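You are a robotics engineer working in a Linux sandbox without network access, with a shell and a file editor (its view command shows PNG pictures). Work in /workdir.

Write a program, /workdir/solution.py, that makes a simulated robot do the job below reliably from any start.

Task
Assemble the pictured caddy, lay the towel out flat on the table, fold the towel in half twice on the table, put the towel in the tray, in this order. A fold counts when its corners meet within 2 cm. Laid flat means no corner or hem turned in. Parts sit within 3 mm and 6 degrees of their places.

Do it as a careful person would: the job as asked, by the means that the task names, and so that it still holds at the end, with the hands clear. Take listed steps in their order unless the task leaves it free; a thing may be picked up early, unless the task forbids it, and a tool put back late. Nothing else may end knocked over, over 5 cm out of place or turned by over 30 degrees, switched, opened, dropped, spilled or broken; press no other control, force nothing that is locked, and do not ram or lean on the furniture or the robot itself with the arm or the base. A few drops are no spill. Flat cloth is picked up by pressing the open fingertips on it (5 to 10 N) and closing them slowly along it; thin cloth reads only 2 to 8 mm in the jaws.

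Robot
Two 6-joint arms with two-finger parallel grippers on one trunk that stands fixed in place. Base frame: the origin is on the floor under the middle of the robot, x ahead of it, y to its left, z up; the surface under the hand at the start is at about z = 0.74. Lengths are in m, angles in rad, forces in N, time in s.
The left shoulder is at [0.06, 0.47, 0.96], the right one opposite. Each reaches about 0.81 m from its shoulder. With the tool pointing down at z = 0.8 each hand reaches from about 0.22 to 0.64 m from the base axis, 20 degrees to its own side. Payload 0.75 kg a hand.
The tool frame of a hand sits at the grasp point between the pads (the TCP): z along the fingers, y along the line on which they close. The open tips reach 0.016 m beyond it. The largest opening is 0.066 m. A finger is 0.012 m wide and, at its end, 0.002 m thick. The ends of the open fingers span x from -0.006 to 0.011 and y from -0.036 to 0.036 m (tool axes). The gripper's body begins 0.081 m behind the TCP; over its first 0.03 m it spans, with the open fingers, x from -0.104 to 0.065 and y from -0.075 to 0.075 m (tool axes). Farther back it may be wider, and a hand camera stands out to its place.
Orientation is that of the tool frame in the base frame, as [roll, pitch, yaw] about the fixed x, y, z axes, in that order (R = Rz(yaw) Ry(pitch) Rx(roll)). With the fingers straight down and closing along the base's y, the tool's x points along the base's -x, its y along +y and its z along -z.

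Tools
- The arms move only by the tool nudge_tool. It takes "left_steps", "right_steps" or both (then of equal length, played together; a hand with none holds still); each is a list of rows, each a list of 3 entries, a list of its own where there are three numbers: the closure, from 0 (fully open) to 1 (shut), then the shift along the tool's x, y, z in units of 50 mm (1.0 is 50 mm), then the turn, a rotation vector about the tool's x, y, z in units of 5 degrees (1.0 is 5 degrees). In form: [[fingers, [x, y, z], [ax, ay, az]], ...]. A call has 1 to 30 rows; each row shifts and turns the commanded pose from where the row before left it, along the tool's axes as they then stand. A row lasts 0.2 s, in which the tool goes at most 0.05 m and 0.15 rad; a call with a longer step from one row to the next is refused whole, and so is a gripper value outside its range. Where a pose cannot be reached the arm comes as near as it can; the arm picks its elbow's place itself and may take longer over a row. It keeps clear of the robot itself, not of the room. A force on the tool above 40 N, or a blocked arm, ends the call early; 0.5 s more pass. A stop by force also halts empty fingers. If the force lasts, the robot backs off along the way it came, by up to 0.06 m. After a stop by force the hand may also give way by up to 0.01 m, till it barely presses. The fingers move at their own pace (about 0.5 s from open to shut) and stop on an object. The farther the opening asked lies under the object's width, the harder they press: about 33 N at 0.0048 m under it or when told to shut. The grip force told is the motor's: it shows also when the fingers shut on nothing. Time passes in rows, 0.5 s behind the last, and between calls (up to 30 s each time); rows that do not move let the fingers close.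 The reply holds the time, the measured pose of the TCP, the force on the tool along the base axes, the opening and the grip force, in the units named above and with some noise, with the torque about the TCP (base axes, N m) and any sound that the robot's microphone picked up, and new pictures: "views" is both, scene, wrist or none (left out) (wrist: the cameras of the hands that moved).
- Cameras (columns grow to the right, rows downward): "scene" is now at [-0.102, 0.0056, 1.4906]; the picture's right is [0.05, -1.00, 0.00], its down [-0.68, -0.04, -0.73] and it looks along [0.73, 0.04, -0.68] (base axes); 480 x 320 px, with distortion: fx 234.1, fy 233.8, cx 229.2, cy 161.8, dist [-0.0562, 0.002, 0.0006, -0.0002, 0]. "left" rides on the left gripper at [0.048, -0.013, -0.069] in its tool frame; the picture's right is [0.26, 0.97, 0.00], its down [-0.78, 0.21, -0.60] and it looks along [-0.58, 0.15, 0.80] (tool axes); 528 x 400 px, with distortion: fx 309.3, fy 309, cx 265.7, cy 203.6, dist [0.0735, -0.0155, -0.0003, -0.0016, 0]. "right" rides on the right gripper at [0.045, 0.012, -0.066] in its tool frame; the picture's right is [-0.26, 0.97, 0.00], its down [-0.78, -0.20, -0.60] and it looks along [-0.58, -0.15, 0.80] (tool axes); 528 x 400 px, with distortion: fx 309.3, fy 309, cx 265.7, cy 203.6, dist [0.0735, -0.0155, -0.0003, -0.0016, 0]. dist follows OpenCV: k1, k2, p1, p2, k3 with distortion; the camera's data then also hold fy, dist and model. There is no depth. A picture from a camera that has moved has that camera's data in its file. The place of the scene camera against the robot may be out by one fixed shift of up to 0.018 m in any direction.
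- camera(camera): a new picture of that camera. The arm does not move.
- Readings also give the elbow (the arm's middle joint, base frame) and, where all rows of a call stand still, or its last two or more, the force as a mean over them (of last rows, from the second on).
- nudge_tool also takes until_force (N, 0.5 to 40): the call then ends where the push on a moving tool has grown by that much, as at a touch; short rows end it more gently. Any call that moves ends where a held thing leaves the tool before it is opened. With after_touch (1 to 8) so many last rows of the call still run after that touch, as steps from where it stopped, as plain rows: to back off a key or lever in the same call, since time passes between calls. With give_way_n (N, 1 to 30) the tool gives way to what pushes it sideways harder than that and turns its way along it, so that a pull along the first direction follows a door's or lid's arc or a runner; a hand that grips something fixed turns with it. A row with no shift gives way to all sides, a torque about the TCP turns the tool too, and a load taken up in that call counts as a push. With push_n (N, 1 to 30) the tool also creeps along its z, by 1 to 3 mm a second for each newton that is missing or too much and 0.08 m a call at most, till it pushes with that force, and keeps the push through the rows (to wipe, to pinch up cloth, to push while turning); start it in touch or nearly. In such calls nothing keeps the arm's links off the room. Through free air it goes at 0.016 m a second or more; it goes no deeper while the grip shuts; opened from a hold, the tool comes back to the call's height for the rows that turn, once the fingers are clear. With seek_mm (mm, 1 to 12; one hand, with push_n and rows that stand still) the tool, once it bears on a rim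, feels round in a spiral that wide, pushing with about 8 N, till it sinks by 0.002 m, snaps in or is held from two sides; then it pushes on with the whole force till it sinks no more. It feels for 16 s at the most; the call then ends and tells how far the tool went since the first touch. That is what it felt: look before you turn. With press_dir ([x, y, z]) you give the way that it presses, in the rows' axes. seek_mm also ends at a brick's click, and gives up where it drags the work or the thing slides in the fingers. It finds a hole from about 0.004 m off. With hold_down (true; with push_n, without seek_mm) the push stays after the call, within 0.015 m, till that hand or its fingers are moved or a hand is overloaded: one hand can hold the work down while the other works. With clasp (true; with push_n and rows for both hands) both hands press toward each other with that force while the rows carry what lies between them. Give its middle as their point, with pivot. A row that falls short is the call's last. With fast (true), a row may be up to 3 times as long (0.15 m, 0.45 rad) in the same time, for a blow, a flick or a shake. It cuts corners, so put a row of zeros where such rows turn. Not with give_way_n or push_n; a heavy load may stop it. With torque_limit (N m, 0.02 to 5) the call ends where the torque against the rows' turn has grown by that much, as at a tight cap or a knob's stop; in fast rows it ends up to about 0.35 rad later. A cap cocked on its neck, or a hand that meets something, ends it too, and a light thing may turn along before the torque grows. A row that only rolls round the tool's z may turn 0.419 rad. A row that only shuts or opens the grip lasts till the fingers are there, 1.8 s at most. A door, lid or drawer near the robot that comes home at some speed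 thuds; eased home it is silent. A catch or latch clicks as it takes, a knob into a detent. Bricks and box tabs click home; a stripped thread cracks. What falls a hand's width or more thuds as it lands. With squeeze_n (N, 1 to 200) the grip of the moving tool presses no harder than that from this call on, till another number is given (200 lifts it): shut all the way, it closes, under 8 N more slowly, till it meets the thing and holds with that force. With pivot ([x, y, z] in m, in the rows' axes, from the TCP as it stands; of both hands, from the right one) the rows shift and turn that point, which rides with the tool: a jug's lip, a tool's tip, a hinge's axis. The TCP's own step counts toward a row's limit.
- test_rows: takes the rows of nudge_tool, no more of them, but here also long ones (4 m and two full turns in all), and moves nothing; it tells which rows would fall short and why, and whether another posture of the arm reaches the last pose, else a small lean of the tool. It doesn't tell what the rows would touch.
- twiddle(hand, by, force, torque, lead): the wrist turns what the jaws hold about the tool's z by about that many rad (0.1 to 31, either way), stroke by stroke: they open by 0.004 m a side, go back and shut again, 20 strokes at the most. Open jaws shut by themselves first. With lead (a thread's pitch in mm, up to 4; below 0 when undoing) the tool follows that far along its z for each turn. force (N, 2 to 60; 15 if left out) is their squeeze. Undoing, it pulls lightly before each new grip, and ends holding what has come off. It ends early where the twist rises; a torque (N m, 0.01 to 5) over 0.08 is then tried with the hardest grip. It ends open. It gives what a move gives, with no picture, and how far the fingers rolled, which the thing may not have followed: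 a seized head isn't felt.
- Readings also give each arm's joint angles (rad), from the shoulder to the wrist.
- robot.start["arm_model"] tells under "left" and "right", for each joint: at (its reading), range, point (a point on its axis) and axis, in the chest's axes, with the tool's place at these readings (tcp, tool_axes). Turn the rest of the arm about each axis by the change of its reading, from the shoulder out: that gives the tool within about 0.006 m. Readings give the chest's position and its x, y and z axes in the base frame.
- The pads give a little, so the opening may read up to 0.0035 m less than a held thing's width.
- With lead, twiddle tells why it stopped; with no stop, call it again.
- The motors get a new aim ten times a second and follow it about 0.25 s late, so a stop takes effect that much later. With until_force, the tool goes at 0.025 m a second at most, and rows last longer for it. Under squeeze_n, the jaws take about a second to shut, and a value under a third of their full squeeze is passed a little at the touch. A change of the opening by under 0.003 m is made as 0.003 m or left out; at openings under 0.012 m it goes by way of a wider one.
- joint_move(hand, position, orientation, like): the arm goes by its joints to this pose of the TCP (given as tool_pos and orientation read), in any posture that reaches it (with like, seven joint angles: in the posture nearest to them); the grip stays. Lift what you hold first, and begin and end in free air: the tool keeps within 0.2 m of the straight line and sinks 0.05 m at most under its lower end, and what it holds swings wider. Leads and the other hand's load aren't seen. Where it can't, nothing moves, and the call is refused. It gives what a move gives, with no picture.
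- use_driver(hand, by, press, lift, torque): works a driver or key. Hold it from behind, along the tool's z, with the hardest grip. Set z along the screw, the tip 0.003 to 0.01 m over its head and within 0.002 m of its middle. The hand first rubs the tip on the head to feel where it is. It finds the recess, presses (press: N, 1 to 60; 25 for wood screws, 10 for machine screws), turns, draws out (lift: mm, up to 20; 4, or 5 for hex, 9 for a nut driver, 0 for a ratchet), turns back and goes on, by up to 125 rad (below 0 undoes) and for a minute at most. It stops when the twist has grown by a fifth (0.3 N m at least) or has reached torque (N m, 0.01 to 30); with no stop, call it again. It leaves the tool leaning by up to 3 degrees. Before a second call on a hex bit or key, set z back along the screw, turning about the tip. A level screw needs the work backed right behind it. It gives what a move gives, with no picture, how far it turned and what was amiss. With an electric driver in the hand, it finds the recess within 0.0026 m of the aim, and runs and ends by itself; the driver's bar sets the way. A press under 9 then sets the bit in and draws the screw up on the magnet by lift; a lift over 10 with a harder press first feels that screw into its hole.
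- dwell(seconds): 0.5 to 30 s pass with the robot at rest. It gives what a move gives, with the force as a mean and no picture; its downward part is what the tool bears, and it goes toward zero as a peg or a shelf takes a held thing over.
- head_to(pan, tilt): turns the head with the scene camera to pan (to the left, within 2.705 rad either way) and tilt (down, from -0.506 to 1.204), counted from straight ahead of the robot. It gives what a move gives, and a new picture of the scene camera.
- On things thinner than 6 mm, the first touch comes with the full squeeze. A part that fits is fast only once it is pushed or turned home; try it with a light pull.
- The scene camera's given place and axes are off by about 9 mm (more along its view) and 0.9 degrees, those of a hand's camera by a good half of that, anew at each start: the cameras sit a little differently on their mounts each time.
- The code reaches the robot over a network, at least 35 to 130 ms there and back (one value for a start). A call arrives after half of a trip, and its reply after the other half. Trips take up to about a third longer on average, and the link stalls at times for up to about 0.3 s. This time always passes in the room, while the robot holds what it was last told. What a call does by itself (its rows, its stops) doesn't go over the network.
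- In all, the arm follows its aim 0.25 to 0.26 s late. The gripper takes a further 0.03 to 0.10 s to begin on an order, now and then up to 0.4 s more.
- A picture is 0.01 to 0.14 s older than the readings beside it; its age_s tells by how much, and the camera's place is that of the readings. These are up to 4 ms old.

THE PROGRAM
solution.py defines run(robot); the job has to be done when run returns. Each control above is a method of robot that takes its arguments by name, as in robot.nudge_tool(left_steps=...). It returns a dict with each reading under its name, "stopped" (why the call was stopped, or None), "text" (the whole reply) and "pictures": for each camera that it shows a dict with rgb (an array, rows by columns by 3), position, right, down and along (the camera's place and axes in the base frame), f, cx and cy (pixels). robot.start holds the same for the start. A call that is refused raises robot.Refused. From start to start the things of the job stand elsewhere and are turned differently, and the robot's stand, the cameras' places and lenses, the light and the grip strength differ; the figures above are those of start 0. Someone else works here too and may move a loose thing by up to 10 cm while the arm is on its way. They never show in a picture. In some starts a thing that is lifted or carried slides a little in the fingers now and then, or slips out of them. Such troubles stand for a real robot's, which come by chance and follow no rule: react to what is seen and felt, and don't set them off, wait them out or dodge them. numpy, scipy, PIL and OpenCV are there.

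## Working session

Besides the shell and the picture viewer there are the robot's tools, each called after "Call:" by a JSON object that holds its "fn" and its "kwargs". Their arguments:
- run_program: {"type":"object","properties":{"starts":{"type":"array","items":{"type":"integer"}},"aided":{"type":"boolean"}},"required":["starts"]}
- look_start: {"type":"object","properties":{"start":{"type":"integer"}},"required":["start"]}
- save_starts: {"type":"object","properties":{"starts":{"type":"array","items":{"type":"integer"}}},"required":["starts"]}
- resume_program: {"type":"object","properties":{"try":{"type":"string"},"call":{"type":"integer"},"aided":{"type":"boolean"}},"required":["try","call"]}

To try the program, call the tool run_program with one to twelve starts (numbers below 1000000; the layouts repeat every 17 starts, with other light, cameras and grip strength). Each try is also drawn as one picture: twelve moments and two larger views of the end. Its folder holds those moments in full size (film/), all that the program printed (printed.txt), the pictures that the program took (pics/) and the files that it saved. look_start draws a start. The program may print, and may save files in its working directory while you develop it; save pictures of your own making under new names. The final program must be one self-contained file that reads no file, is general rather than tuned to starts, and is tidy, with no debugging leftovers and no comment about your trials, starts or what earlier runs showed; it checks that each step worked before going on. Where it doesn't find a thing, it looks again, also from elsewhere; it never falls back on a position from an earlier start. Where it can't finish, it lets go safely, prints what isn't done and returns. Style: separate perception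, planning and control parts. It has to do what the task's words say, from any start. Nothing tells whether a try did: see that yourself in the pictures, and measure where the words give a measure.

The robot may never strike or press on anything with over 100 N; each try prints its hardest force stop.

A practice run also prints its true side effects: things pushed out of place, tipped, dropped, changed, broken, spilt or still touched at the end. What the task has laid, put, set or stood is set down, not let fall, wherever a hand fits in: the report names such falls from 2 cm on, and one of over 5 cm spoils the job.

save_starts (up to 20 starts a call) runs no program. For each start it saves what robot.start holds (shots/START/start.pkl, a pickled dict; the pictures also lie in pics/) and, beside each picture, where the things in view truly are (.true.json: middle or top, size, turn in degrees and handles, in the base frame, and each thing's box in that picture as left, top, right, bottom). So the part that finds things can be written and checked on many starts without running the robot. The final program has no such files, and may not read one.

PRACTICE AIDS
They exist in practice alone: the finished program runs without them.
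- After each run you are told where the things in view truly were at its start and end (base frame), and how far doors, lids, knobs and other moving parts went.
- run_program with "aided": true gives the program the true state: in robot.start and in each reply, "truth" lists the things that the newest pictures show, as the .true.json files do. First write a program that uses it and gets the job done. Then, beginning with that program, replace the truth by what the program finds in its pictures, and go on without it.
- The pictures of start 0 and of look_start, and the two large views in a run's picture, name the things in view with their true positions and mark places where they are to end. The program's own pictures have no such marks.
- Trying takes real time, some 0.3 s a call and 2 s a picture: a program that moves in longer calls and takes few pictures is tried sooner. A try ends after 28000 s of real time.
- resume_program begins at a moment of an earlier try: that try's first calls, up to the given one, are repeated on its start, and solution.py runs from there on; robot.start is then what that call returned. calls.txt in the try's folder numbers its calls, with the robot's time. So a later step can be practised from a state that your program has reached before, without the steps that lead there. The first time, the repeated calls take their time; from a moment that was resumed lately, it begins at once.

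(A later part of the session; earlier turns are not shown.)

View /workdir/view/a.png

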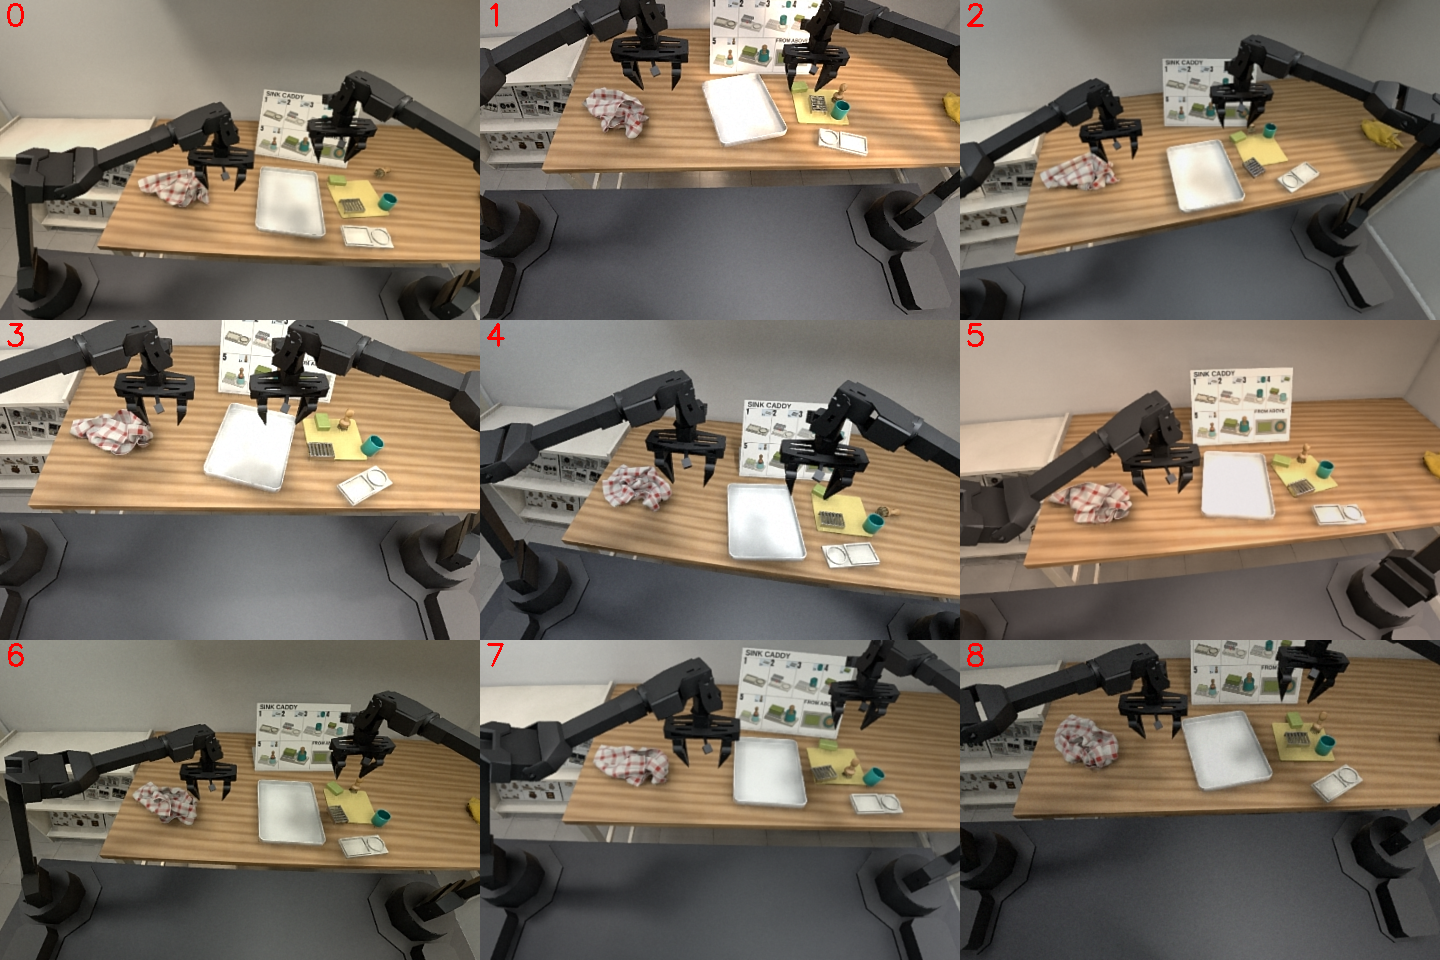

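View /workdir/view/b.png

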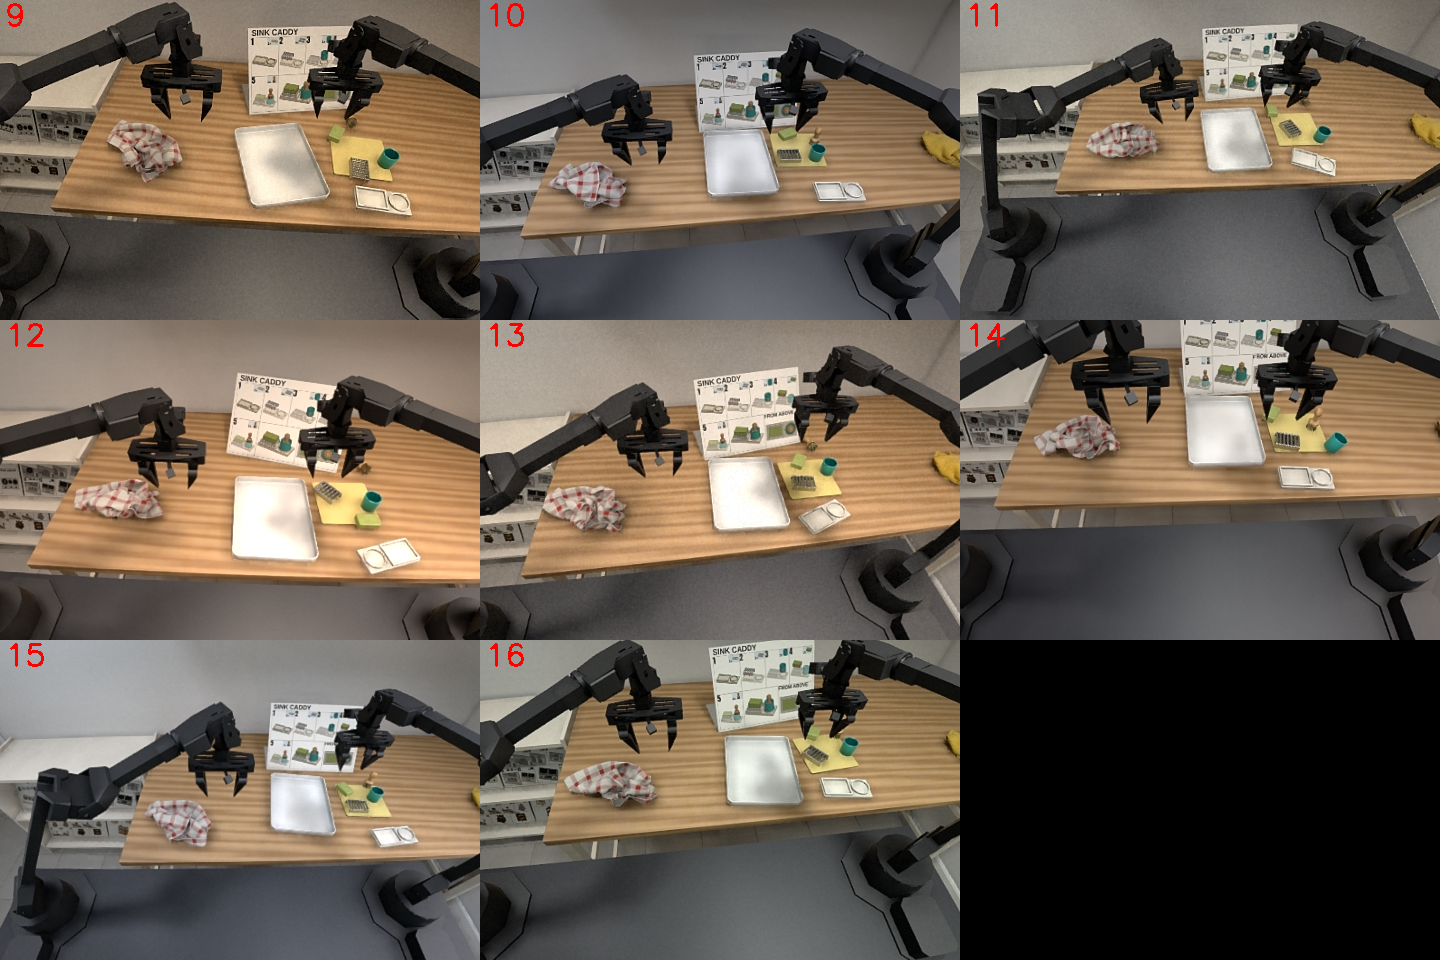

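```bash
cd /workdir; python3 -c "
import json
allt={}
for i in range(17):
    T={}
    for c in ['scene','left','right']:
        for t in json.load(open(f'shots/{i}/pics/000_{c}.true.json'))['things']:
            T[t['name']]=t
    allt[i]=T
names=sorted({n for T in allt.values() for n in T})
for n in names:
    print(n)
    for i in range(17):
        t=allt[i].get(n)
        if t: print('  ',i,{k:v for k,v in t.items() if k not in('name','box','corners')})
"
```

```text
brush cup
   0 {'centre': [0.457, -0.567, 0.773], 'size': [0.052, 0.052, 0.05], 'yaw': 96.0, 'tilt': 0, 'foot_top_z': [0.748, 0.798]}
   1 {'centre': [0.506, -0.5, 0.773], 'size': [0.052, 0.052, 0.05], 'yaw': -93.0, 'tilt': 0, 'foot_top_z': [0.748, 0.798]}
   2 {'centre': [0.578, -0.541, 0.773], 'size': [0.052, 0.052, 0.05], 'yaw': -121.0, 'tilt': 0, 'foot_top_z': [0.748, 0.798]}
   3 {'centre': [0.454, -0.474, 0.77], 'size': [0.052, 0.052, 0.05], 'yaw': -71.0, 'tilt': 14, 'foot_top_z': [0.738, 0.803]}
   4 {'centre': [0.45, -0.456, 0.773], 'size': [0.052, 0.052, 0.05], 'yaw': -23.0, 'tilt': 0, 'foot_top_z': [0.748, 0.798]}
   5 {'centre': [0.55, -0.6, 0.773], 'size': [0.052, 0.052, 0.05], 'yaw': 82.0, 'tilt': 0, 'foot_top_z': [0.748, 0.798]}
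   6 {'centre': [0.429, -0.564, 0.773], 'size': [0.052, 0.052, 0.05], 'yaw': -163.0, 'tilt': 0, 'foot_top_z': [0.748, 0.798]}
   7 {'centre': [0.481, -0.574, 0.77], 'size': [0.052, 0.052, 0.05], 'yaw': -91.0, 'tilt': 14, 'foot_top_z': [0.739, 0.801]}
   8 {'centre': [0.461, -0.481, 0.773], 'size': [0.052, 0.052, 0.05], 'yaw': -91.0, 'tilt': 0, 'foot_top_z': [0.748, 0.798]}
   9 {'centre': [0.477, -0.501, 0.773], 'size': [0.052, 0.052, 0.05], 'yaw': -177.0, 'tilt': 0, 'foot_top_z': [0.748, 0.798]}
   10 {'centre': [0.526, -0.475, 0.773], 'size': [0.052, 0.052, 0.05], 'yaw': -95.0, 'tilt': 0, 'foot_top_z': [0.748, 0.798]}
   11 {'centre': [0.445, -0.548, 0.773], 'size': [0.052, 0.052, 0.05], 'yaw': 9.0, 'tilt': 0, 'foot_top_z': [0.748, 0.798]}
   12 {'centre': [0.491, -0.441, 0.773], 'size': [0.052, 0.052, 0.05], 'yaw': -171.0, 'tilt': 0, 'foot_top_z': [0.748, 0.798]}
   13 {'centre': [0.527, -0.546, 0.773], 'size': [0.052, 0.052, 0.05], 'yaw': -25.0, 'tilt': 0, 'foot_top_z': [0.748, 0.798]}
   14 {'centre': [0.479, -0.52, 0.771], 'size': [0.052, 0.052, 0.05], 'yaw': 132.0, 'tilt': 17, 'foot_top_z': [0.736, 0.806]}
   15 {'centre': [0.521, -0.626, 0.773], 'size': [0.052, 0.052, 0.05], 'yaw': 86.0, 'tilt': 0, 'foot_top_z': [0.748, 0.798]}
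   16 {'centre': [0.552, -0.614, 0.773], 'size': [0.052, 0.052, 0.05], 'yaw': 35.0, 'tilt': 0, 'foot_top_z': [0.748, 0.798]}
caddy leaflet
   13 {'centre': [0.771, -0.287, 0.873], 'size': [0.42, 0.193, 0.265], 'yaw': -81.0, 'tilt': 0, 'foot_top_z': [0.74, 1.005]}
olive soap
   0 {'centre': [0.575, -0.41, 0.76], 'size': [0.068, 0.044, 0.024], 'yaw': -93.0, 'tilt': 0, 'foot_top_z': [0.748, 0.772]}
   1 {'centre': [0.642, -0.377, 0.76], 'size': [0.068, 0.044, 0.024], 'yaw': 99.0, 'tilt': 0, 'foot_top_z': [0.748, 0.772]}
   2 {'centre': [0.581, -0.392, 0.76], 'size': [0.068, 0.044, 0.024], 'yaw': -74.0, 'tilt': 0, 'foot_top_z': [0.748, 0.772]}
   3 {'centre': [0.566, -0.333, 0.76], 'size': [0.068, 0.044, 0.024], 'yaw': -179.0, 'tilt': 0, 'foot_top_z': [0.748, 0.772]}
   4 {'centre': [0.586, -0.308, 0.76], 'size': [0.068, 0.044, 0.024], 'yaw': -123.0, 'tilt': 0, 'foot_top_z': [0.748, 0.772]}
   5 {'centre': [0.629, -0.461, 0.76], 'size': [0.068, 0.044, 0.024], 'yaw': -120.0, 'tilt': 0, 'foot_top_z': [0.748, 0.772]}
   6 {'centre': [0.596, -0.431, 0.76], 'size': [0.068, 0.044, 0.024], 'yaw': -149.0, 'tilt': 0, 'foot_top_z': [0.748, 0.772]}
   7 {'centre': [0.652, -0.455, 0.759], 'size': [0.068, 0.044, 0.024], 'yaw': -107.0, 'tilt': 13, 'foot_top_z': [0.74, 0.777]}
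   8 {'centre': [0.598, -0.413, 0.76], 'size': [0.068, 0.044, 0.024], 'yaw': -176.0, 'tilt': 0, 'foot_top_z': [0.748, 0.772]}
   9 {'centre': [0.591, -0.353, 0.76], 'size': [0.068, 0.044, 0.024], 'yaw': 151.0, 'tilt': 0, 'foot_top_z': [0.748, 0.772]}
   10 {'centre': [0.652, -0.403, 0.76], 'size': [0.068, 0.044, 0.024], 'yaw': -71.0, 'tilt': 0, 'foot_top_z': [0.748, 0.772]}
   11 {'centre': [0.601, -0.382, 0.759], 'size': [0.068, 0.044, 0.024], 'yaw': -8.0, 'tilt': 11, 'foot_top_z': [0.74, 0.778]}
   12 {'centre': [0.423, -0.414, 0.76], 'size': [0.068, 0.044, 0.024], 'yaw': -89.0, 'tilt': 0, 'foot_top_z': [0.748, 0.772]}
   13 {'centre': [0.582, -0.452, 0.76], 'size': [0.068, 0.044, 0.024], 'yaw': 143.0, 'tilt': 0, 'foot_top_z': [0.748, 0.772]}
   14 {'centre': [0.632, -0.34, 0.76], 'size': [0.068, 0.044, 0.024], 'yaw': 146.0, 'tilt': 0, 'foot_top_z': [0.748, 0.772]}
   15 {'centre': [0.569, -0.514, 0.76], 'size': [0.068, 0.044, 0.024], 'yaw': 24.0, 'tilt': 0, 'foot_top_z': [0.748, 0.772]}
   16 {'centre': [0.654, -0.515, 0.759], 'size': [0.068, 0.044, 0.024], 'yaw': -35.0, 'tilt': 11, 'foot_top_z': [0.74, 0.778]}
pot brush
   0 {'centre': [0.642, -0.639, 0.756], 'size': [0.038, 0.038, 0.084], 'yaw': 52.0, 'tilt': 96, 'foot_top_z': [0.729, 0.784]}
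   1 {'centre': [0.578, -0.516, 0.79], 'size': [0.038, 0.038, 0.084], 'yaw': 177.0, 'tilt': 0, 'foot_top_z': [0.748, 0.832]}
   2 {'centre': [0.642, -0.472, 0.776], 'size': [0.038, 0.038, 0.084], 'yaw': -90.0, 'tilt': 63, 'foot_top_z': [0.738, 0.813]}
   3 {'centre': [0.552, -0.405, 0.79], 'size': [0.038, 0.038, 0.084], 'yaw': 113.0, 'tilt': 0, 'foot_top_z': [0.748, 0.832]}
   4 {'centre': [0.528, -0.546, 0.756], 'size': [0.038, 0.038, 0.084], 'yaw': -11.0, 'tilt': 96, 'foot_top_z': [0.729, 0.784]}
   5 {'centre': [0.632, -0.548, 0.79], 'size': [0.038, 0.038, 0.084], 'yaw': 50.0, 'tilt': 0, 'foot_top_z': [0.748, 0.832]}
   6 {'centre': [0.595, -0.518, 0.79], 'size': [0.038, 0.038, 0.084], 'yaw': -54.0, 'tilt': 0, 'foot_top_z': [0.748, 0.832]}
   7 {'centre': [0.503, -0.492, 0.79], 'size': [0.038, 0.038, 0.084], 'yaw': -51.0, 'tilt': 0, 'foot_top_z': [0.748, 0.832]}
   8 {'centre': [0.555, -0.483, 0.79], 'size': [0.038, 0.038, 0.084], 'yaw': -91.0, 'tilt': 0, 'foot_top_z': [0.748, 0.832]}
   9 {'centre': [0.684, -0.427, 0.756], 'size': [0.038, 0.038, 0.084], 'yaw': 66.0, 'tilt': 96, 'foot_top_z': [0.729, 0.784]}
   10 {'centre': [0.596, -0.495, 0.79], 'size': [0.038, 0.038, 0.084], 'yaw': 159.0, 'tilt': 0, 'foot_top_z': [0.748, 0.832]}
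   11 {'centre': [0.686, -0.56, 0.756], 'size': [0.038, 0.038, 0.084], 'yaw': -93.0, 'tilt': 96, 'foot_top_z': [0.725, 0.788]}
   12 {'centre': [0.691, -0.468, 0.757], 'size': [0.038, 0.038, 0.084], 'yaw': 112.0, 'tilt': 97, 'foot_top_z': [0.726, 0.788]}
   13 {'centre': [0.685, -0.537, 0.756], 'size': [0.038, 0.038, 0.084], 'yaw': 92.0, 'tilt': 96, 'foot_top_z': [0.729, 0.784]}
   14 {'centre': [0.572, -0.473, 0.79], 'size': [0.038, 0.038, 0.084], 'yaw': 18.0, 'tilt': 0, 'foot_top_z': [0.748, 0.832]}
   15 {'centre': [0.597, -0.631, 0.79], 'size': [0.038, 0.038, 0.084], 'yaw': 121.0, 'tilt': 0, 'foot_top_z': [0.748, 0.832]}
   16 {'centre': [0.64, -0.608, 0.79], 'size': [0.038, 0.038, 0.084], 'yaw': -25.0, 'tilt': 0, 'foot_top_z': [0.748, 0.832]}
sink caddy
   0 {'centre': [0.32, -0.445, 0.751], 'size': [0.164, 0.076, 0.022], 'yaw': -92.0, 'tilt': 0, 'foot_top_z': [0.74, 0.762]}
   1 {'centre': [0.382, -0.482, 0.751], 'size': [0.164, 0.076, 0.022], 'yaw': 73.0, 'tilt': 0, 'foot_top_z': [0.74, 0.762]}
   2 {'centre': [0.326, -0.555, 0.751], 'size': [0.164, 0.076, 0.022], 'yaw': 109.0, 'tilt': 0, 'foot_top_z': [0.74, 0.762]}
   3 {'centre': [0.319, -0.424, 0.751], 'size': [0.164, 0.076, 0.022], 'yaw': -62.0, 'tilt': 0, 'foot_top_z': [0.74, 0.762]}
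   4 {'centre': [0.333, -0.363, 0.751], 'size': [0.164, 0.076, 0.022], 'yaw': 102.0, 'tilt': 0, 'foot_top_z': [0.74, 0.762]}
   5 {'centre': [0.362, -0.569, 0.751], 'size': [0.164, 0.076, 0.022], 'yaw': -94.0, 'tilt': 0, 'foot_top_z': [0.74, 0.762]}
   6 {'centre': [0.317, -0.466, 0.751], 'size': [0.164, 0.076, 0.022], 'yaw': -81.0, 'tilt': 0, 'foot_top_z': [0.74, 0.762]}
   7 {'centre': [0.379, -0.559, 0.751], 'size': [0.164, 0.076, 0.022], 'yaw': -87.0, 'tilt': 0, 'foot_top_z': [0.74, 0.762]}
   8 {'centre': [0.325, -0.493, 0.751], 'size': [0.164, 0.076, 0.022], 'yaw': -61.0, 'tilt': 0, 'foot_top_z': [0.74, 0.762]}
   9 {'centre': [0.329, -0.448, 0.751], 'size': [0.164, 0.076, 0.022], 'yaw': -96.0, 'tilt': 0, 'foot_top_z': [0.74, 0.762]}
   10 {'centre': [0.361, -0.5, 0.751], 'size': [0.164, 0.076, 0.022], 'yaw': -94.0, 'tilt': 0, 'foot_top_z': [0.74, 0.762]}
   11 {'centre': [0.33, -0.482, 0.751], 'size': [0.164, 0.076, 0.022], 'yaw': -113.0, 'tilt': 0, 'foot_top_z': [0.74, 0.762]}
   12 {'centre': [0.31, -0.445, 0.751], 'size': [0.164, 0.076, 0.022], 'yaw': 106.0, 'tilt': 0, 'foot_top_z': [0.74, 0.762]}
   13 {'centre': [0.332, -0.456, 0.751], 'size': [0.164, 0.076, 0.022], 'yaw': -70.0, 'tilt': 0, 'foot_top_z': [0.74, 0.762]}
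   14 {'centre': [0.358, -0.392, 0.751], 'size': [0.164, 0.076, 0.022], 'yaw': -94.0, 'tilt': 0, 'foot_top_z': [0.74, 0.762]}
   15 {'centre': [0.328, -0.628, 0.751], 'size': [0.164, 0.076, 0.022], 'yaw': -84.0, 'tilt': 0, 'foot_top_z': [0.74, 0.762]}
   16 {'centre': [0.383, -0.537, 0.751], 'size': [0.164, 0.076, 0.022], 'yaw': -97.0, 'tilt': 0, 'foot_top_z': [0.74, 0.762]}
soap grid
   0 {'centre': [0.445, -0.431, 0.758], 'size': [0.08, 0.056, 0.02], 'yaw': -84.0, 'tilt': 0, 'foot_top_z': [0.748, 0.768]}
   1 {'centre': [0.548, -0.432, 0.758], 'size': [0.08, 0.056, 0.02], 'yaw': -6.0, 'tilt': 0, 'foot_top_z': [0.748, 0.768]}
   2 {'centre': [0.405, -0.396, 0.754], 'size': [0.08, 0.056, 0.02], 'yaw': 16.0, 'tilt': 9, 'foot_top_z': [0.74, 0.768]}
   3 {'centre': [0.44, -0.306, 0.758], 'size': [0.08, 0.056, 0.02], 'yaw': 89.0, 'tilt': 0, 'foot_top_z': [0.748, 0.768]}
   4 {'centre': [0.458, -0.322, 0.758], 'size': [0.08, 0.056, 0.02], 'yaw': -90.0, 'tilt': 0, 'foot_top_z': [0.748, 0.768]}
   5 {'centre': [0.485, -0.484, 0.758], 'size': [0.08, 0.056, 0.02], 'yaw': 105.0, 'tilt': 0, 'foot_top_z': [0.748, 0.768]}
   6 {'centre': [0.451, -0.403, 0.758], 'size': [0.08, 0.056, 0.02], 'yaw': 10.0, 'tilt': 0, 'foot_top_z': [0.748, 0.768]}
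   7 {'centre': [0.501, -0.402, 0.758], 'size': [0.08, 0.056, 0.02], 'yaw': -77.0, 'tilt': 0, 'foot_top_z': [0.748, 0.768]}
   8 {'centre': [0.505, -0.4, 0.758], 'size': [0.08, 0.056, 0.02], 'yaw': -91.0, 'tilt': 0, 'foot_top_z': [0.748, 0.768]}
   9 {'centre': [0.435, -0.399, 0.758], 'size': [0.08, 0.056, 0.02], 'yaw': -9.0, 'tilt': 0, 'foot_top_z': [0.748, 0.768]}
   10 {'centre': [0.534, -0.374, 0.758], 'size': [0.08, 0.056, 0.02], 'yaw': -95.0, 'tilt': 0, 'foot_top_z': [0.748, 0.768]}
   11 {'centre': [0.493, -0.434, 0.758], 'size': [0.08, 0.056, 0.02], 'yaw': 21.0, 'tilt': 0, 'foot_top_z': [0.748, 0.768]}
   12 {'centre': [0.542, -0.313, 0.758], 'size': [0.08, 0.056, 0.02], 'yaw': -140.0, 'tilt': 0, 'foot_top_z': [0.748, 0.768]}
   13 {'centre': [0.473, -0.431, 0.758], 'size': [0.08, 0.056, 0.02], 'yaw': 79.0, 'tilt': 0, 'foot_top_z': [0.748, 0.768]}
   14 {'centre': [0.501, -0.366, 0.758], 'size': [0.08, 0.056, 0.02], 'yaw': 76.0, 'tilt': 0, 'foot_top_z': [0.748, 0.768]}
   15 {'centre': [0.471, -0.533, 0.758], 'size': [0.08, 0.056, 0.02], 'yaw': -93.0, 'tilt': 0, 'foot_top_z': [0.748, 0.768]}
   16 {'centre': [0.535, -0.481, 0.758], 'size': [0.08, 0.056, 0.02], 'yaw': 36.0, 'tilt': 0, 'foot_top_z': [0.748, 0.768]}
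table
   0 {'top': [0.645, -0.41, 0.74], 'size': [1.77, 0.78], 'yaw': 90.0}
   1 {'top': [0.695, -0.36, 0.74], 'size': [1.77, 0.78], 'yaw': 90.0}
   2 {'top': [0.645, -0.41, 0.74], 'size': [1.77, 0.78], 'yaw': 90.0}
   3 {'top': [0.645, -0.31, 0.74], 'size': [1.77, 0.78], 'yaw': 90.0}
   4 {'top': [0.645, -0.31, 0.74], 'size': [1.77, 0.78], 'yaw': 90.0}
   5 {'top': [0.695, -0.46, 0.74], 'size': [1.77, 0.78], 'yaw': 90.0}
   6 {'top': [0.645, -0.41, 0.74], 'size': [1.77, 0.78], 'yaw': 90.0}
   7 {'top': [0.695, -0.41, 0.74], 'size': [1.77, 0.78], 'yaw': 90.0}
   8 {'top': [0.645, -0.36, 0.74], 'size': [1.77, 0.78], 'yaw': 90.0}
   9 {'top': [0.645, -0.36, 0.74], 'size': [1.77, 0.78], 'yaw': 90.0}
   10 {'top': [0.695, -0.36, 0.74], 'size': [1.77, 0.78], 'yaw': 90.0}
   11 {'top': [0.645, -0.41, 0.74], 'size': [1.77, 0.78], 'yaw': 90.0}
   12 {'top': [0.645, -0.31, 0.74], 'size': [1.77, 0.78], 'yaw': 90.0}
   13 {'top': [0.645, -0.41, 0.74], 'size': [1.77, 0.78], 'yaw': 90.0}
   14 {'top': [0.695, -0.36, 0.74], 'size': [1.77, 0.78], 'yaw': 90.0}
   15 {'top': [0.645, -0.51, 0.74], 'size': [1.77, 0.78], 'yaw': 90.0}
   16 {'top': [0.695, -0.46, 0.74], 'size': [1.77, 0.78], 'yaw': 90.0}
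towel
   0 {'centre': [0.507, 0.237, 0.761], 'top_z': 0.818, 'own_corners': [[0.552, 0.225, 0.741], [0.433, 0.115, 0.752], [0.53, 0.194, 0.797], [0.53, 0.418, 0.741]], 'lies_open': 0.25}
   1 {'centre': [0.515, 0.301, 0.762], 'top_z': 0.801, 'own_corners': [[0.542, 0.238, 0.745], [0.424, 0.237, 0.741], [0.56, 0.283, 0.781], [0.676, 0.394, 0.741]], 'lies_open': 0.25}
   2 {'centre': [0.513, 0.254, 0.763], 'top_z': 0.814, 'own_corners': [[0.561, 0.186, 0.749], [0.472, 0.136, 0.742], [0.566, 0.244, 0.769], [0.57, 0.442, 0.741]], 'lies_open': 0.24}
   3 {'centre': [0.513, 0.357, 0.765], 'top_z': 0.819, 'own_corners': [[0.578, 0.318, 0.742], [0.455, 0.25, 0.769], [0.497, 0.309, 0.809], [0.583, 0.545, 0.741]], 'lies_open': 0.24}
   4 {'centre': [0.501, 0.383, 0.759], 'top_z': 0.794, 'own_corners': [[0.552, 0.311, 0.741], [0.409, 0.309, 0.741], [0.432, 0.451, 0.741], [0.635, 0.516, 0.741]], 'lies_open': 0.3}
   5 {'centre': [0.499, 0.232, 0.764], 'top_z': 0.81, 'own_corners': [[0.541, 0.146, 0.744], [0.433, 0.125, 0.773], [0.521, 0.174, 0.797], [0.569, 0.411, 0.741]], 'lies_open': 0.23}
   6 {'centre': [0.482, 0.268, 0.76], 'top_z': 0.812, 'own_corners': [[0.519, 0.209, 0.76], [0.406, 0.174, 0.741], [0.479, 0.34, 0.772], [0.621, 0.394, 0.741]], 'lies_open': 0.26}
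   7 {'centre': [0.525, 0.265, 0.759], 'top_z': 0.798, 'own_corners': [[0.573, 0.225, 0.742], [0.458, 0.17, 0.741], [0.546, 0.24, 0.786], [0.646, 0.442, 0.741]], 'lies_open': 0.28}
   8 {'centre': [0.501, 0.326, 0.759], 'top_z': 0.8, 'own_corners': [[0.527, 0.235, 0.741], [0.399, 0.288, 0.774], [0.463, 0.361, 0.747], [0.683, 0.432, 0.741]], 'lies_open': 0.28}
   9 {'centre': [0.465, 0.296, 0.76], 'top_z': 0.8, 'own_corners': [[0.483, 0.225, 0.741], [0.348, 0.272, 0.744], [0.39, 0.323, 0.762], [0.62, 0.426, 0.741]], 'lies_open': 0.27}
   10 {'centre': [0.462, 0.334, 0.762], 'top_z': 0.805, 'own_corners': [[0.503, 0.273, 0.765], [0.393, 0.239, 0.741], [0.53, 0.329, 0.795], [0.546, 0.431, 0.744]], 'lies_open': 0.23}
   11 {'centre': [0.452, 0.231, 0.76], 'top_z': 0.81, 'own_corners': [[0.522, 0.176, 0.754], [0.42, 0.11, 0.744], [0.375, 0.26, 0.76], [0.525, 0.378, 0.741]], 'lies_open': 0.25}
   12 {'centre': [0.478, 0.36, 0.762], 'top_z': 0.806, 'own_corners': [[0.542, 0.324, 0.748], [0.427, 0.221, 0.757], [0.478, 0.32, 0.797], [0.532, 0.548, 0.741]], 'lies_open': 0.26}
   13 {'centre': [0.449, 0.305, 0.763], 'top_z': 0.813, 'own_corners': [[0.489, 0.223, 0.758], [0.385, 0.201, 0.744], [0.417, 0.342, 0.776], [0.572, 0.448, 0.741]], 'lies_open': 0.25}
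   14 {'centre': [0.53, 0.299, 0.764], 'top_z': 0.819, 'own_corners': [[0.599, 0.265, 0.748], [0.493, 0.185, 0.741], [0.514, 0.313, 0.818], [0.562, 0.482, 0.741]], 'lies_open': 0.23}
   15 {'centre': [0.404, 0.172, 0.762], 'top_z': 0.802, 'own_corners': [[0.449, 0.093, 0.744], [0.325, 0.09, 0.741], [0.436, 0.14, 0.768], [0.531, 0.296, 0.741]], 'lies_open': 0.24}
   16 {'centre': [0.478, 0.214, 0.762], 'top_z': 0.809, 'own_corners': [[0.519, 0.147, 0.741], [0.429, 0.088, 0.747], [0.497, 0.245, 0.784], [0.517, 0.39, 0.741]], 'lies_open': 0.24}
towel tray
   0 {'top': [0.474, -0.194, 0.744], 'size': [0.234, 0.304], 'yaw': -96.0}
   1 {'top': [0.542, -0.145, 0.744], 'size': [0.234, 0.304], 'yaw': -77.0}
   2 {'top': [0.425, -0.187, 0.744], 'size': [0.234, 0.304], 'yaw': -89.0}
   3 {'top': [0.469, -0.088, 0.744], 'size': [0.234, 0.304], 'yaw': -106.0}
   4 {'top': [0.431, -0.082, 0.744], 'size': [0.234, 0.304], 'yaw': -83.0}
   5 {'top': [0.54, -0.256, 0.744], 'size': [0.234, 0.304], 'yaw': -100.0}
   6 {'top': [0.472, -0.21, 0.744], 'size': [0.234, 0.304], 'yaw': -91.0}
   7 {'top': [0.518, -0.202, 0.744], 'size': [0.234, 0.304], 'yaw': -93.0}
   8 {'top': [0.476, -0.14, 0.744], 'size': [0.234, 0.304], 'yaw': -80.0}
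   9 {'top': [0.454, -0.139, 0.744], 'size': [0.234, 0.304], 'yaw': -78.0}
   10 {'top': [0.532, -0.178, 0.744], 'size': [0.234, 0.304], 'yaw': -91.0}
   11 {'top': [0.458, -0.19, 0.744], 'size': [0.234, 0.304], 'yaw': -88.0}
   12 {'top': [0.44, -0.119, 0.744], 'size': [0.234, 0.304], 'yaw': -91.0}
   13 {'top': [0.465, -0.216, 0.744], 'size': [0.234, 0.304], 'yaw': -93.0}
   14 {'top': [0.566, -0.157, 0.744], 'size': [0.234, 0.304], 'yaw': -90.0}
   15 {'top': [0.503, -0.298, 0.744], 'size': [0.234, 0.304], 'yaw': -98.0}
   16 {'top': [0.498, -0.268, 0.744], 'size': [0.234, 0.304], 'yaw': -97.0}
tray
   0 {'centre': [0.474, -0.194, 0.754], 'size': [0.24, 0.31, 0.028], 'yaw': -96.0, 'tilt': 0, 'foot_top_z': [0.74, 0.768]}
   1 {'centre': [0.542, -0.145, 0.754], 'size': [0.24, 0.31, 0.028], 'yaw': -77.0, 'tilt': 0, 'foot_top_z': [0.74, 0.768]}
   2 {'centre': [0.425, -0.187, 0.754], 'size': [0.24, 0.31, 0.028], 'yaw': -89.0, 'tilt': 0, 'foot_top_z': [0.74, 0.768]}
   3 {'centre': [0.469, -0.088, 0.754], 'size': [0.24, 0.31, 0.028], 'yaw': -106.0, 'tilt': 0, 'foot_top_z': [0.74, 0.768]}
   4 {'centre': [0.431, -0.082, 0.754], 'size': [0.24, 0.31, 0.028], 'yaw': -83.0, 'tilt': 0, 'foot_top_z': [0.74, 0.768]}
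   6 {'centre': [0.472, -0.21, 0.754], 'size': [0.24, 0.31, 0.028], 'yaw': -91.0, 'tilt': 0, 'foot_top_z': [0.74, 0.768]}
   7 {'centre': [0.518, -0.202, 0.754], 'size': [0.24, 0.31, 0.028], 'yaw': -93.0, 'tilt': 0, 'foot_top_z': [0.74, 0.768]}
   8 {'centre': [0.476, -0.14, 0.754], 'size': [0.24, 0.31, 0.028], 'yaw': -80.0, 'tilt': 0, 'foot_top_z': [0.74, 0.768]}
   9 {'centre': [0.454, -0.139, 0.754], 'size': [0.24, 0.31, 0.028], 'yaw': -78.0, 'tilt': 0, 'foot_top_z': [0.74, 0.768]}
   10 {'centre': [0.532, -0.178, 0.754], 'size': [0.24, 0.31, 0.028], 'yaw': -91.0, 'tilt': 0, 'foot_top_z': [0.74, 0.768]}
   11 {'centre': [0.458, -0.19, 0.754], 'size': [0.24, 0.31, 0.028], 'yaw': -88.0, 'tilt': 0, 'foot_top_z': [0.74, 0.768]}
   12 {'centre': [0.44, -0.119, 0.754], 'size': [0.24, 0.31, 0.028], 'yaw': -91.0, 'tilt': 0, 'foot_top_z': [0.74, 0.768]}
   13 {'centre': [0.465, -0.216, 0.754], 'size': [0.24, 0.31, 0.028], 'yaw': -93.0, 'tilt': 0, 'foot_top_z': [0.74, 0.768]}
   14 {'centre': [0.566, -0.157, 0.754], 'size': [0.24, 0.31, 0.028], 'yaw': -90.0, 'tilt': 0, 'foot_top_z': [0.74, 0.768]}
   15 {'centre': [0.503, -0.298, 0.754], 'size': [0.24, 0.31, 0.028], 'yaw': -98.0, 'tilt': 0, 'foot_top_z': [0.74, 0.768]}
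   16 {'centre': [0.498, -0.268, 0.754], 'size': [0.24, 0.31, 0.028], 'yaw': -97.0, 'tilt': 0, 'foot_top_z': [0.74, 0.768]}
yellow soap board
   0 {'centre': [0.496, -0.469, 0.744], 'size': [0.19, 0.18, 0.008], 'yaw': -84.0, 'tilt': 0, 'foot_top_z': [0.74, 0.748]}
   1 {'centre': [0.556, -0.445, 0.744], 'size': [0.19, 0.18, 0.008], 'yaw': -93.0, 'tilt': 0, 'foot_top_z': [0.74, 0.748]}
   2 {'centre': [0.505, -0.465, 0.744], 'size': [0.19, 0.18, 0.008], 'yaw': -90.0, 'tilt': 0, 'foot_top_z': [0.74, 0.748]}
   3 {'centre': [0.505, -0.365, 0.744], 'size': [0.19, 0.18, 0.008], 'yaw': -90.0, 'tilt': 0, 'foot_top_z': [0.74, 0.748]}
   6 {'centre': [0.513, -0.478, 0.744], 'size': [0.19, 0.18, 0.008], 'yaw': -92.0, 'tilt': 0, 'foot_top_z': [0.74, 0.748]}
   7 {'centre': [0.555, -0.465, 0.744], 'size': [0.19, 0.18, 0.008], 'yaw': -90.0, 'tilt': 0, 'foot_top_z': [0.74, 0.748]}
   8 {'centre': [0.509, -0.424, 0.744], 'size': [0.19, 0.18, 0.008], 'yaw': -91.0, 'tilt': 0, 'foot_top_z': [0.74, 0.748]}
   9 {'centre': [0.504, -0.422, 0.744], 'size': [0.19, 0.18, 0.008], 'yaw': -95.0, 'tilt': 0, 'foot_top_z': [0.74, 0.748]}
   10 {'centre': [0.577, -0.421, 0.744], 'size': [0.19, 0.18, 0.008], 'yaw': -95.0, 'tilt': 0, 'foot_top_z': [0.74, 0.748]}
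   11 {'centre': [0.505, -0.465, 0.744], 'size': [0.19, 0.18, 0.008], 'yaw': -90.0, 'tilt': 0, 'foot_top_z': [0.74, 0.748]}
   12 {'centre': [0.51, -0.368, 0.744], 'size': [0.19, 0.18, 0.008], 'yaw': -89.0, 'tilt': 0, 'foot_top_z': [0.74, 0.748]}
   13 {'centre': [0.505, -0.465, 0.744], 'size': [0.19, 0.18, 0.008], 'yaw': -90.0, 'tilt': 0, 'foot_top_z': [0.74, 0.748]}
   14 {'centre': [0.555, -0.415, 0.744], 'size': [0.19, 0.18, 0.008], 'yaw': -90.0, 'tilt': 0, 'foot_top_z': [0.74, 0.748]}
   15 {'centre': [0.516, -0.579, 0.744], 'size': [0.19, 0.18, 0.008], 'yaw': -93.0, 'tilt': 0, 'foot_top_z': [0.74, 0.748]}
   16 {'centre': [0.56, -0.532, 0.744], 'size': [0.19, 0.18, 0.008], 'yaw': -84.0, 'tilt': 0, 'foot_top_z': [0.74, 0.748]}
```

```bash
cd /workdir
cat > solution.py <<'EOF'
import numpy as np, time, os, sys
from scipy.spatial.transform import Rotation as Rot
def Rdown(yaw=0, pitch=0):
    return Rot.from_euler('z',yaw).as_matrix()@Rot.from_euler('y',pitch).as_matrix()@np.diag([-1.,1,-1])
def run(robot):
    print(os.getcwd(), os.listdir('.'), sys.version, os.cpu_count())
    print([a for a in dir(robot) if not a.startswith('__')])
    print(robot.start.keys()); print(robot.start.get('truth'))
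    def jm(h,p,R):
        try:
            r=robot.joint_move(hand=h,position=list(p),orientation=list(Rot.from_matrix(R).as_euler('xyz')))
            print('JM',h,p,r['text']); return r
        except robot.Refused as e: print('refused',e)
    r=jm('right',[0.48,-0.27,0.98],Rdown(0.1,-0.6))
    r=robot.camera(camera='right'); print(r['text'], r.keys())
    r=jm('right',[0.56,-0.27,0.95],Rdown(0.1,-0.6))
    r=robot.camera(camera='right')
    r=jm('right',[0.40,-0.45,0.93],Rdown(0,0.5))
    r=robot.camera(camera='right')
    r=jm('right',[0.30,-0.45,0.85],Rdown(0,0.5))
    r=robot.camera(camera='right')
    r=jm('right',[0.45,-0.45,0.85],Rdown(0,0.0))
    r=robot.camera(camera='right')
    r=jm('right',[0.55,-0.6,0.85],Rdown(0,0.0))
    r=robot.camera(camera='right')
    r=jm('left',[0.45,0.25,0.98],Rdown(0,0.5))
    r=robot.camera(camera='left')
    for i in range(3):
        r=robot.nudge_tool(left_steps=[[0,[0,0,0],[0,0,0]]]); print(r['text'])
    r=robot.nudge_tool(left_steps=[[0,[0,1,0],[0,0,0]]]); print(r['text'])
    r=robot.nudge_tool(left_steps=[[1,[0,-1,0],[0,0,0]]]*1+[[1,[0,0,0],[0,0,0]]]*4,views='wrist'); print(r['text'])
    r=robot.test_rows(left_steps=[[0,[0,0,10],[0,0,0]]]); print(r)
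    r=robot.head_to(pan=0.3,tilt=0.9); print(r['text'])
EOF
```

```text
(no output)
```

Call:
{"fn": "run_program", "kwargs": {"starts": [0], "aided": true}}

```text
start 0: the program ran to its end; ended at 18 s after 21 calls; force stops 0; side effects: none; picture: runs/002_start0/film.png
truly, at the start (base frame, m): sink caddy middle [0.32, -0.445, 0.751], turned -92.0 degrees; soap grid middle [0.445, -0.431, 0.758], turned -84.0 degrees; brush cup middle [0.457, -0.567, 0.773], turned 96.0 degrees; olive soap middle [0.575, -0.41, 0.76], turned -93.0 degrees; pot brush middle [0.642, -0.639, 0.756], turned 52.0 degrees; towel middle [0.507, 0.237, 0.761], its own corners [[0.552, 0.225, 0.741], [0.433, 0.115, 0.752], [0.53, 0.194, 0.797], [0.53, 0.418, 0.741]], 25% lying open; table top [0.645, -0.41, 0.74], turned 90.0 degrees; towel tray top [0.474, -0.194, 0.744], turned -96.0 degrees; tray middle [0.474, -0.194, 0.754], turned -96.0 degrees; yellow soap board middle [0.496, -0.469, 0.744], turned -84.0 degrees
truly, at the end (base frame, m): sink caddy middle [0.32, -0.445, 0.751], turned -92.0 degrees; soap grid middle [0.445, -0.431, 0.758], turned -84.0 degrees; brush cup middle [0.457, -0.567, 0.773], turned 96.0 degrees; olive soap middle [0.575, -0.41, 0.76], turned -93.0 degrees; pot brush middle [0.642, -0.639, 0.756], turned 52.0 degrees; towel middle [0.507, 0.237, 0.761], its own corners [[0.552, 0.225, 0.741], [0.433, 0.115, 0.752], [0.53, 0.194, 0.797], [0.53, 0.418, 0.741]], 25% lying open; table top [0.645, -0.41, 0.74], turned 90.0 degrees; towel tray top [0.474, -0.194, 0.744], turned -96.0 degrees; yellow soap board middle [0.496, -0.469, 0.744], turned -84.0 degrees; caddy leaflet middle [0.801, -0.294, 0.873], turned -101.0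 degrees; tray middle [0.474, -0.194, 0.754], turned -96.0 degrees

head pan, tilt: [0.054, 0.754]
{'stopped': None, 'text': 'every row is in reach', 'every row is in reach': '', 'truth': [{'name': 'sink caddy', 'centre': [0.32, -0.445, 0.751], 'size': [0.164, 0.076, 0.022], 'yaw': -92.0, 'tilt': 0, 'foot_top_z': [0.74, 0.762]}, {'name': 'soap grid', 'centre': [0.445, -0.431, 0.758], 'size': [0.08, 0.056, 0.02], 'yaw': -84.0, 'tilt': 0, 'foot_top_z': [0.748, 0.768]}, {'name': 'brush cup', 'centre': [0.457, -0.567, 0.773], 'size': [0.052, 0.052, 0.05], 'yaw': 96.0, 'tilt': 0, 'foot_top_z': [0.748, 0.798]}, {'name': 'olive soap', 'centre': [0.575, -0.41, 0.76], 'size': [0.068, 0.044, 0.024], 'yaw': -93.0, 'tilt': 0, 'foot_top_z': [0.748, 0.772]}, {'name': 'pot brush', 'centre': [0.642, -0.639, 0.756], 'size': [0.038, 0.038, 0.084], 'yaw': 52.0, 'tilt': 96, 'foot_top_z': [0.729, 0.784]}, {'name': 'towel', 'centre': [0.507, 0.237, 0.761], 'corners': [[0.476, 0.389, 0.766], [0.433, 0.115, 0.752], [0.549, 0.145, 0.741], [0.538, 0.428, 0.75]], 'top_z': 0.818, 'own_corners': [[0.552, 0.225, 0.741], [0.433, 0.115, 0.752], [0.53, 0.194, 0.797], [0.53, 0.418, 0.741]], 'lies_open': 0.25}, {'name': 'table', 'top': [0.645, -0.41, 0.74], 'size': [1.77, 0.78], 'yaw': 90.0}, {'name': 'towel tray', 'top': [0.474, -0.194, 0.744], 'size': [0.234, 0.304], 'yaw': -96.0}, {'name': 'yellow soap board', 'centre': [0.496, -0.469, 0.744], 'size': [0.19, 0.18, 0.008], 'yaw': -84.0, 'tilt': 0, 'foot_top_z': [0.74, 0.748]}, {'name': 'caddy leaflet', 'centre': [0.801, -0.294, 0.873], 'size': [0.42, 0.193, 0.265], 'yaw': -101.0, 'tilt': 0, 'foot_top_z': [0.74, 1.005]}, {'name': 'tray', 'centre': [0.474, -0.194, 0.754], 'size': [0.24, 0.31, 0.028], 'yaw': -96.0, 'tilt': 0, 'foot_top_z': [0.74, 0.768]}],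 'pictures': {}}
t: 18.4
left_tool_pos: [0.4496, 0.2518, 0.9748]
left_orientation: [3.129, -0.51, -3.14]
left_ft_force: [-17.7, 8.1, -3.7]
left_torque: [-0.04, -0.26, -0.02]
left_grip_width: 0.0
left_gripper_force: 25.3
left_joint angles: [0.424, 0.679, 0.0, 0.915, 0.215, 2.014, 0.469]
left_elbow: [0.2741, 0.373, 1.1558]
right_tool_pos: [0.5471, -0.5984, 0.8432]
right_orientation: [3.14, -0.014, 3.138]
right_ft_force: [-8.3, 2.9, 1.0]
right_torque: [-0.01, -0.17, -0.08]
right_grip_width: 0.0659
right_gripper_force: 0.0
right_joint angles: [-0.257, 0.658, 0.0, 1.316, -0.002, 1.182, -0.253]
right_elbow: [0.2831, -0.529, 1.1609]
chest position: [-0.0, 0.0002, 0.96]
chest axes: [[1.0, 0.0, 0.0], [0.0, 1.0, 0.0], [0.0, 0.0, 1.0]]
head pan, tilt: [0.298, 0.901]
```

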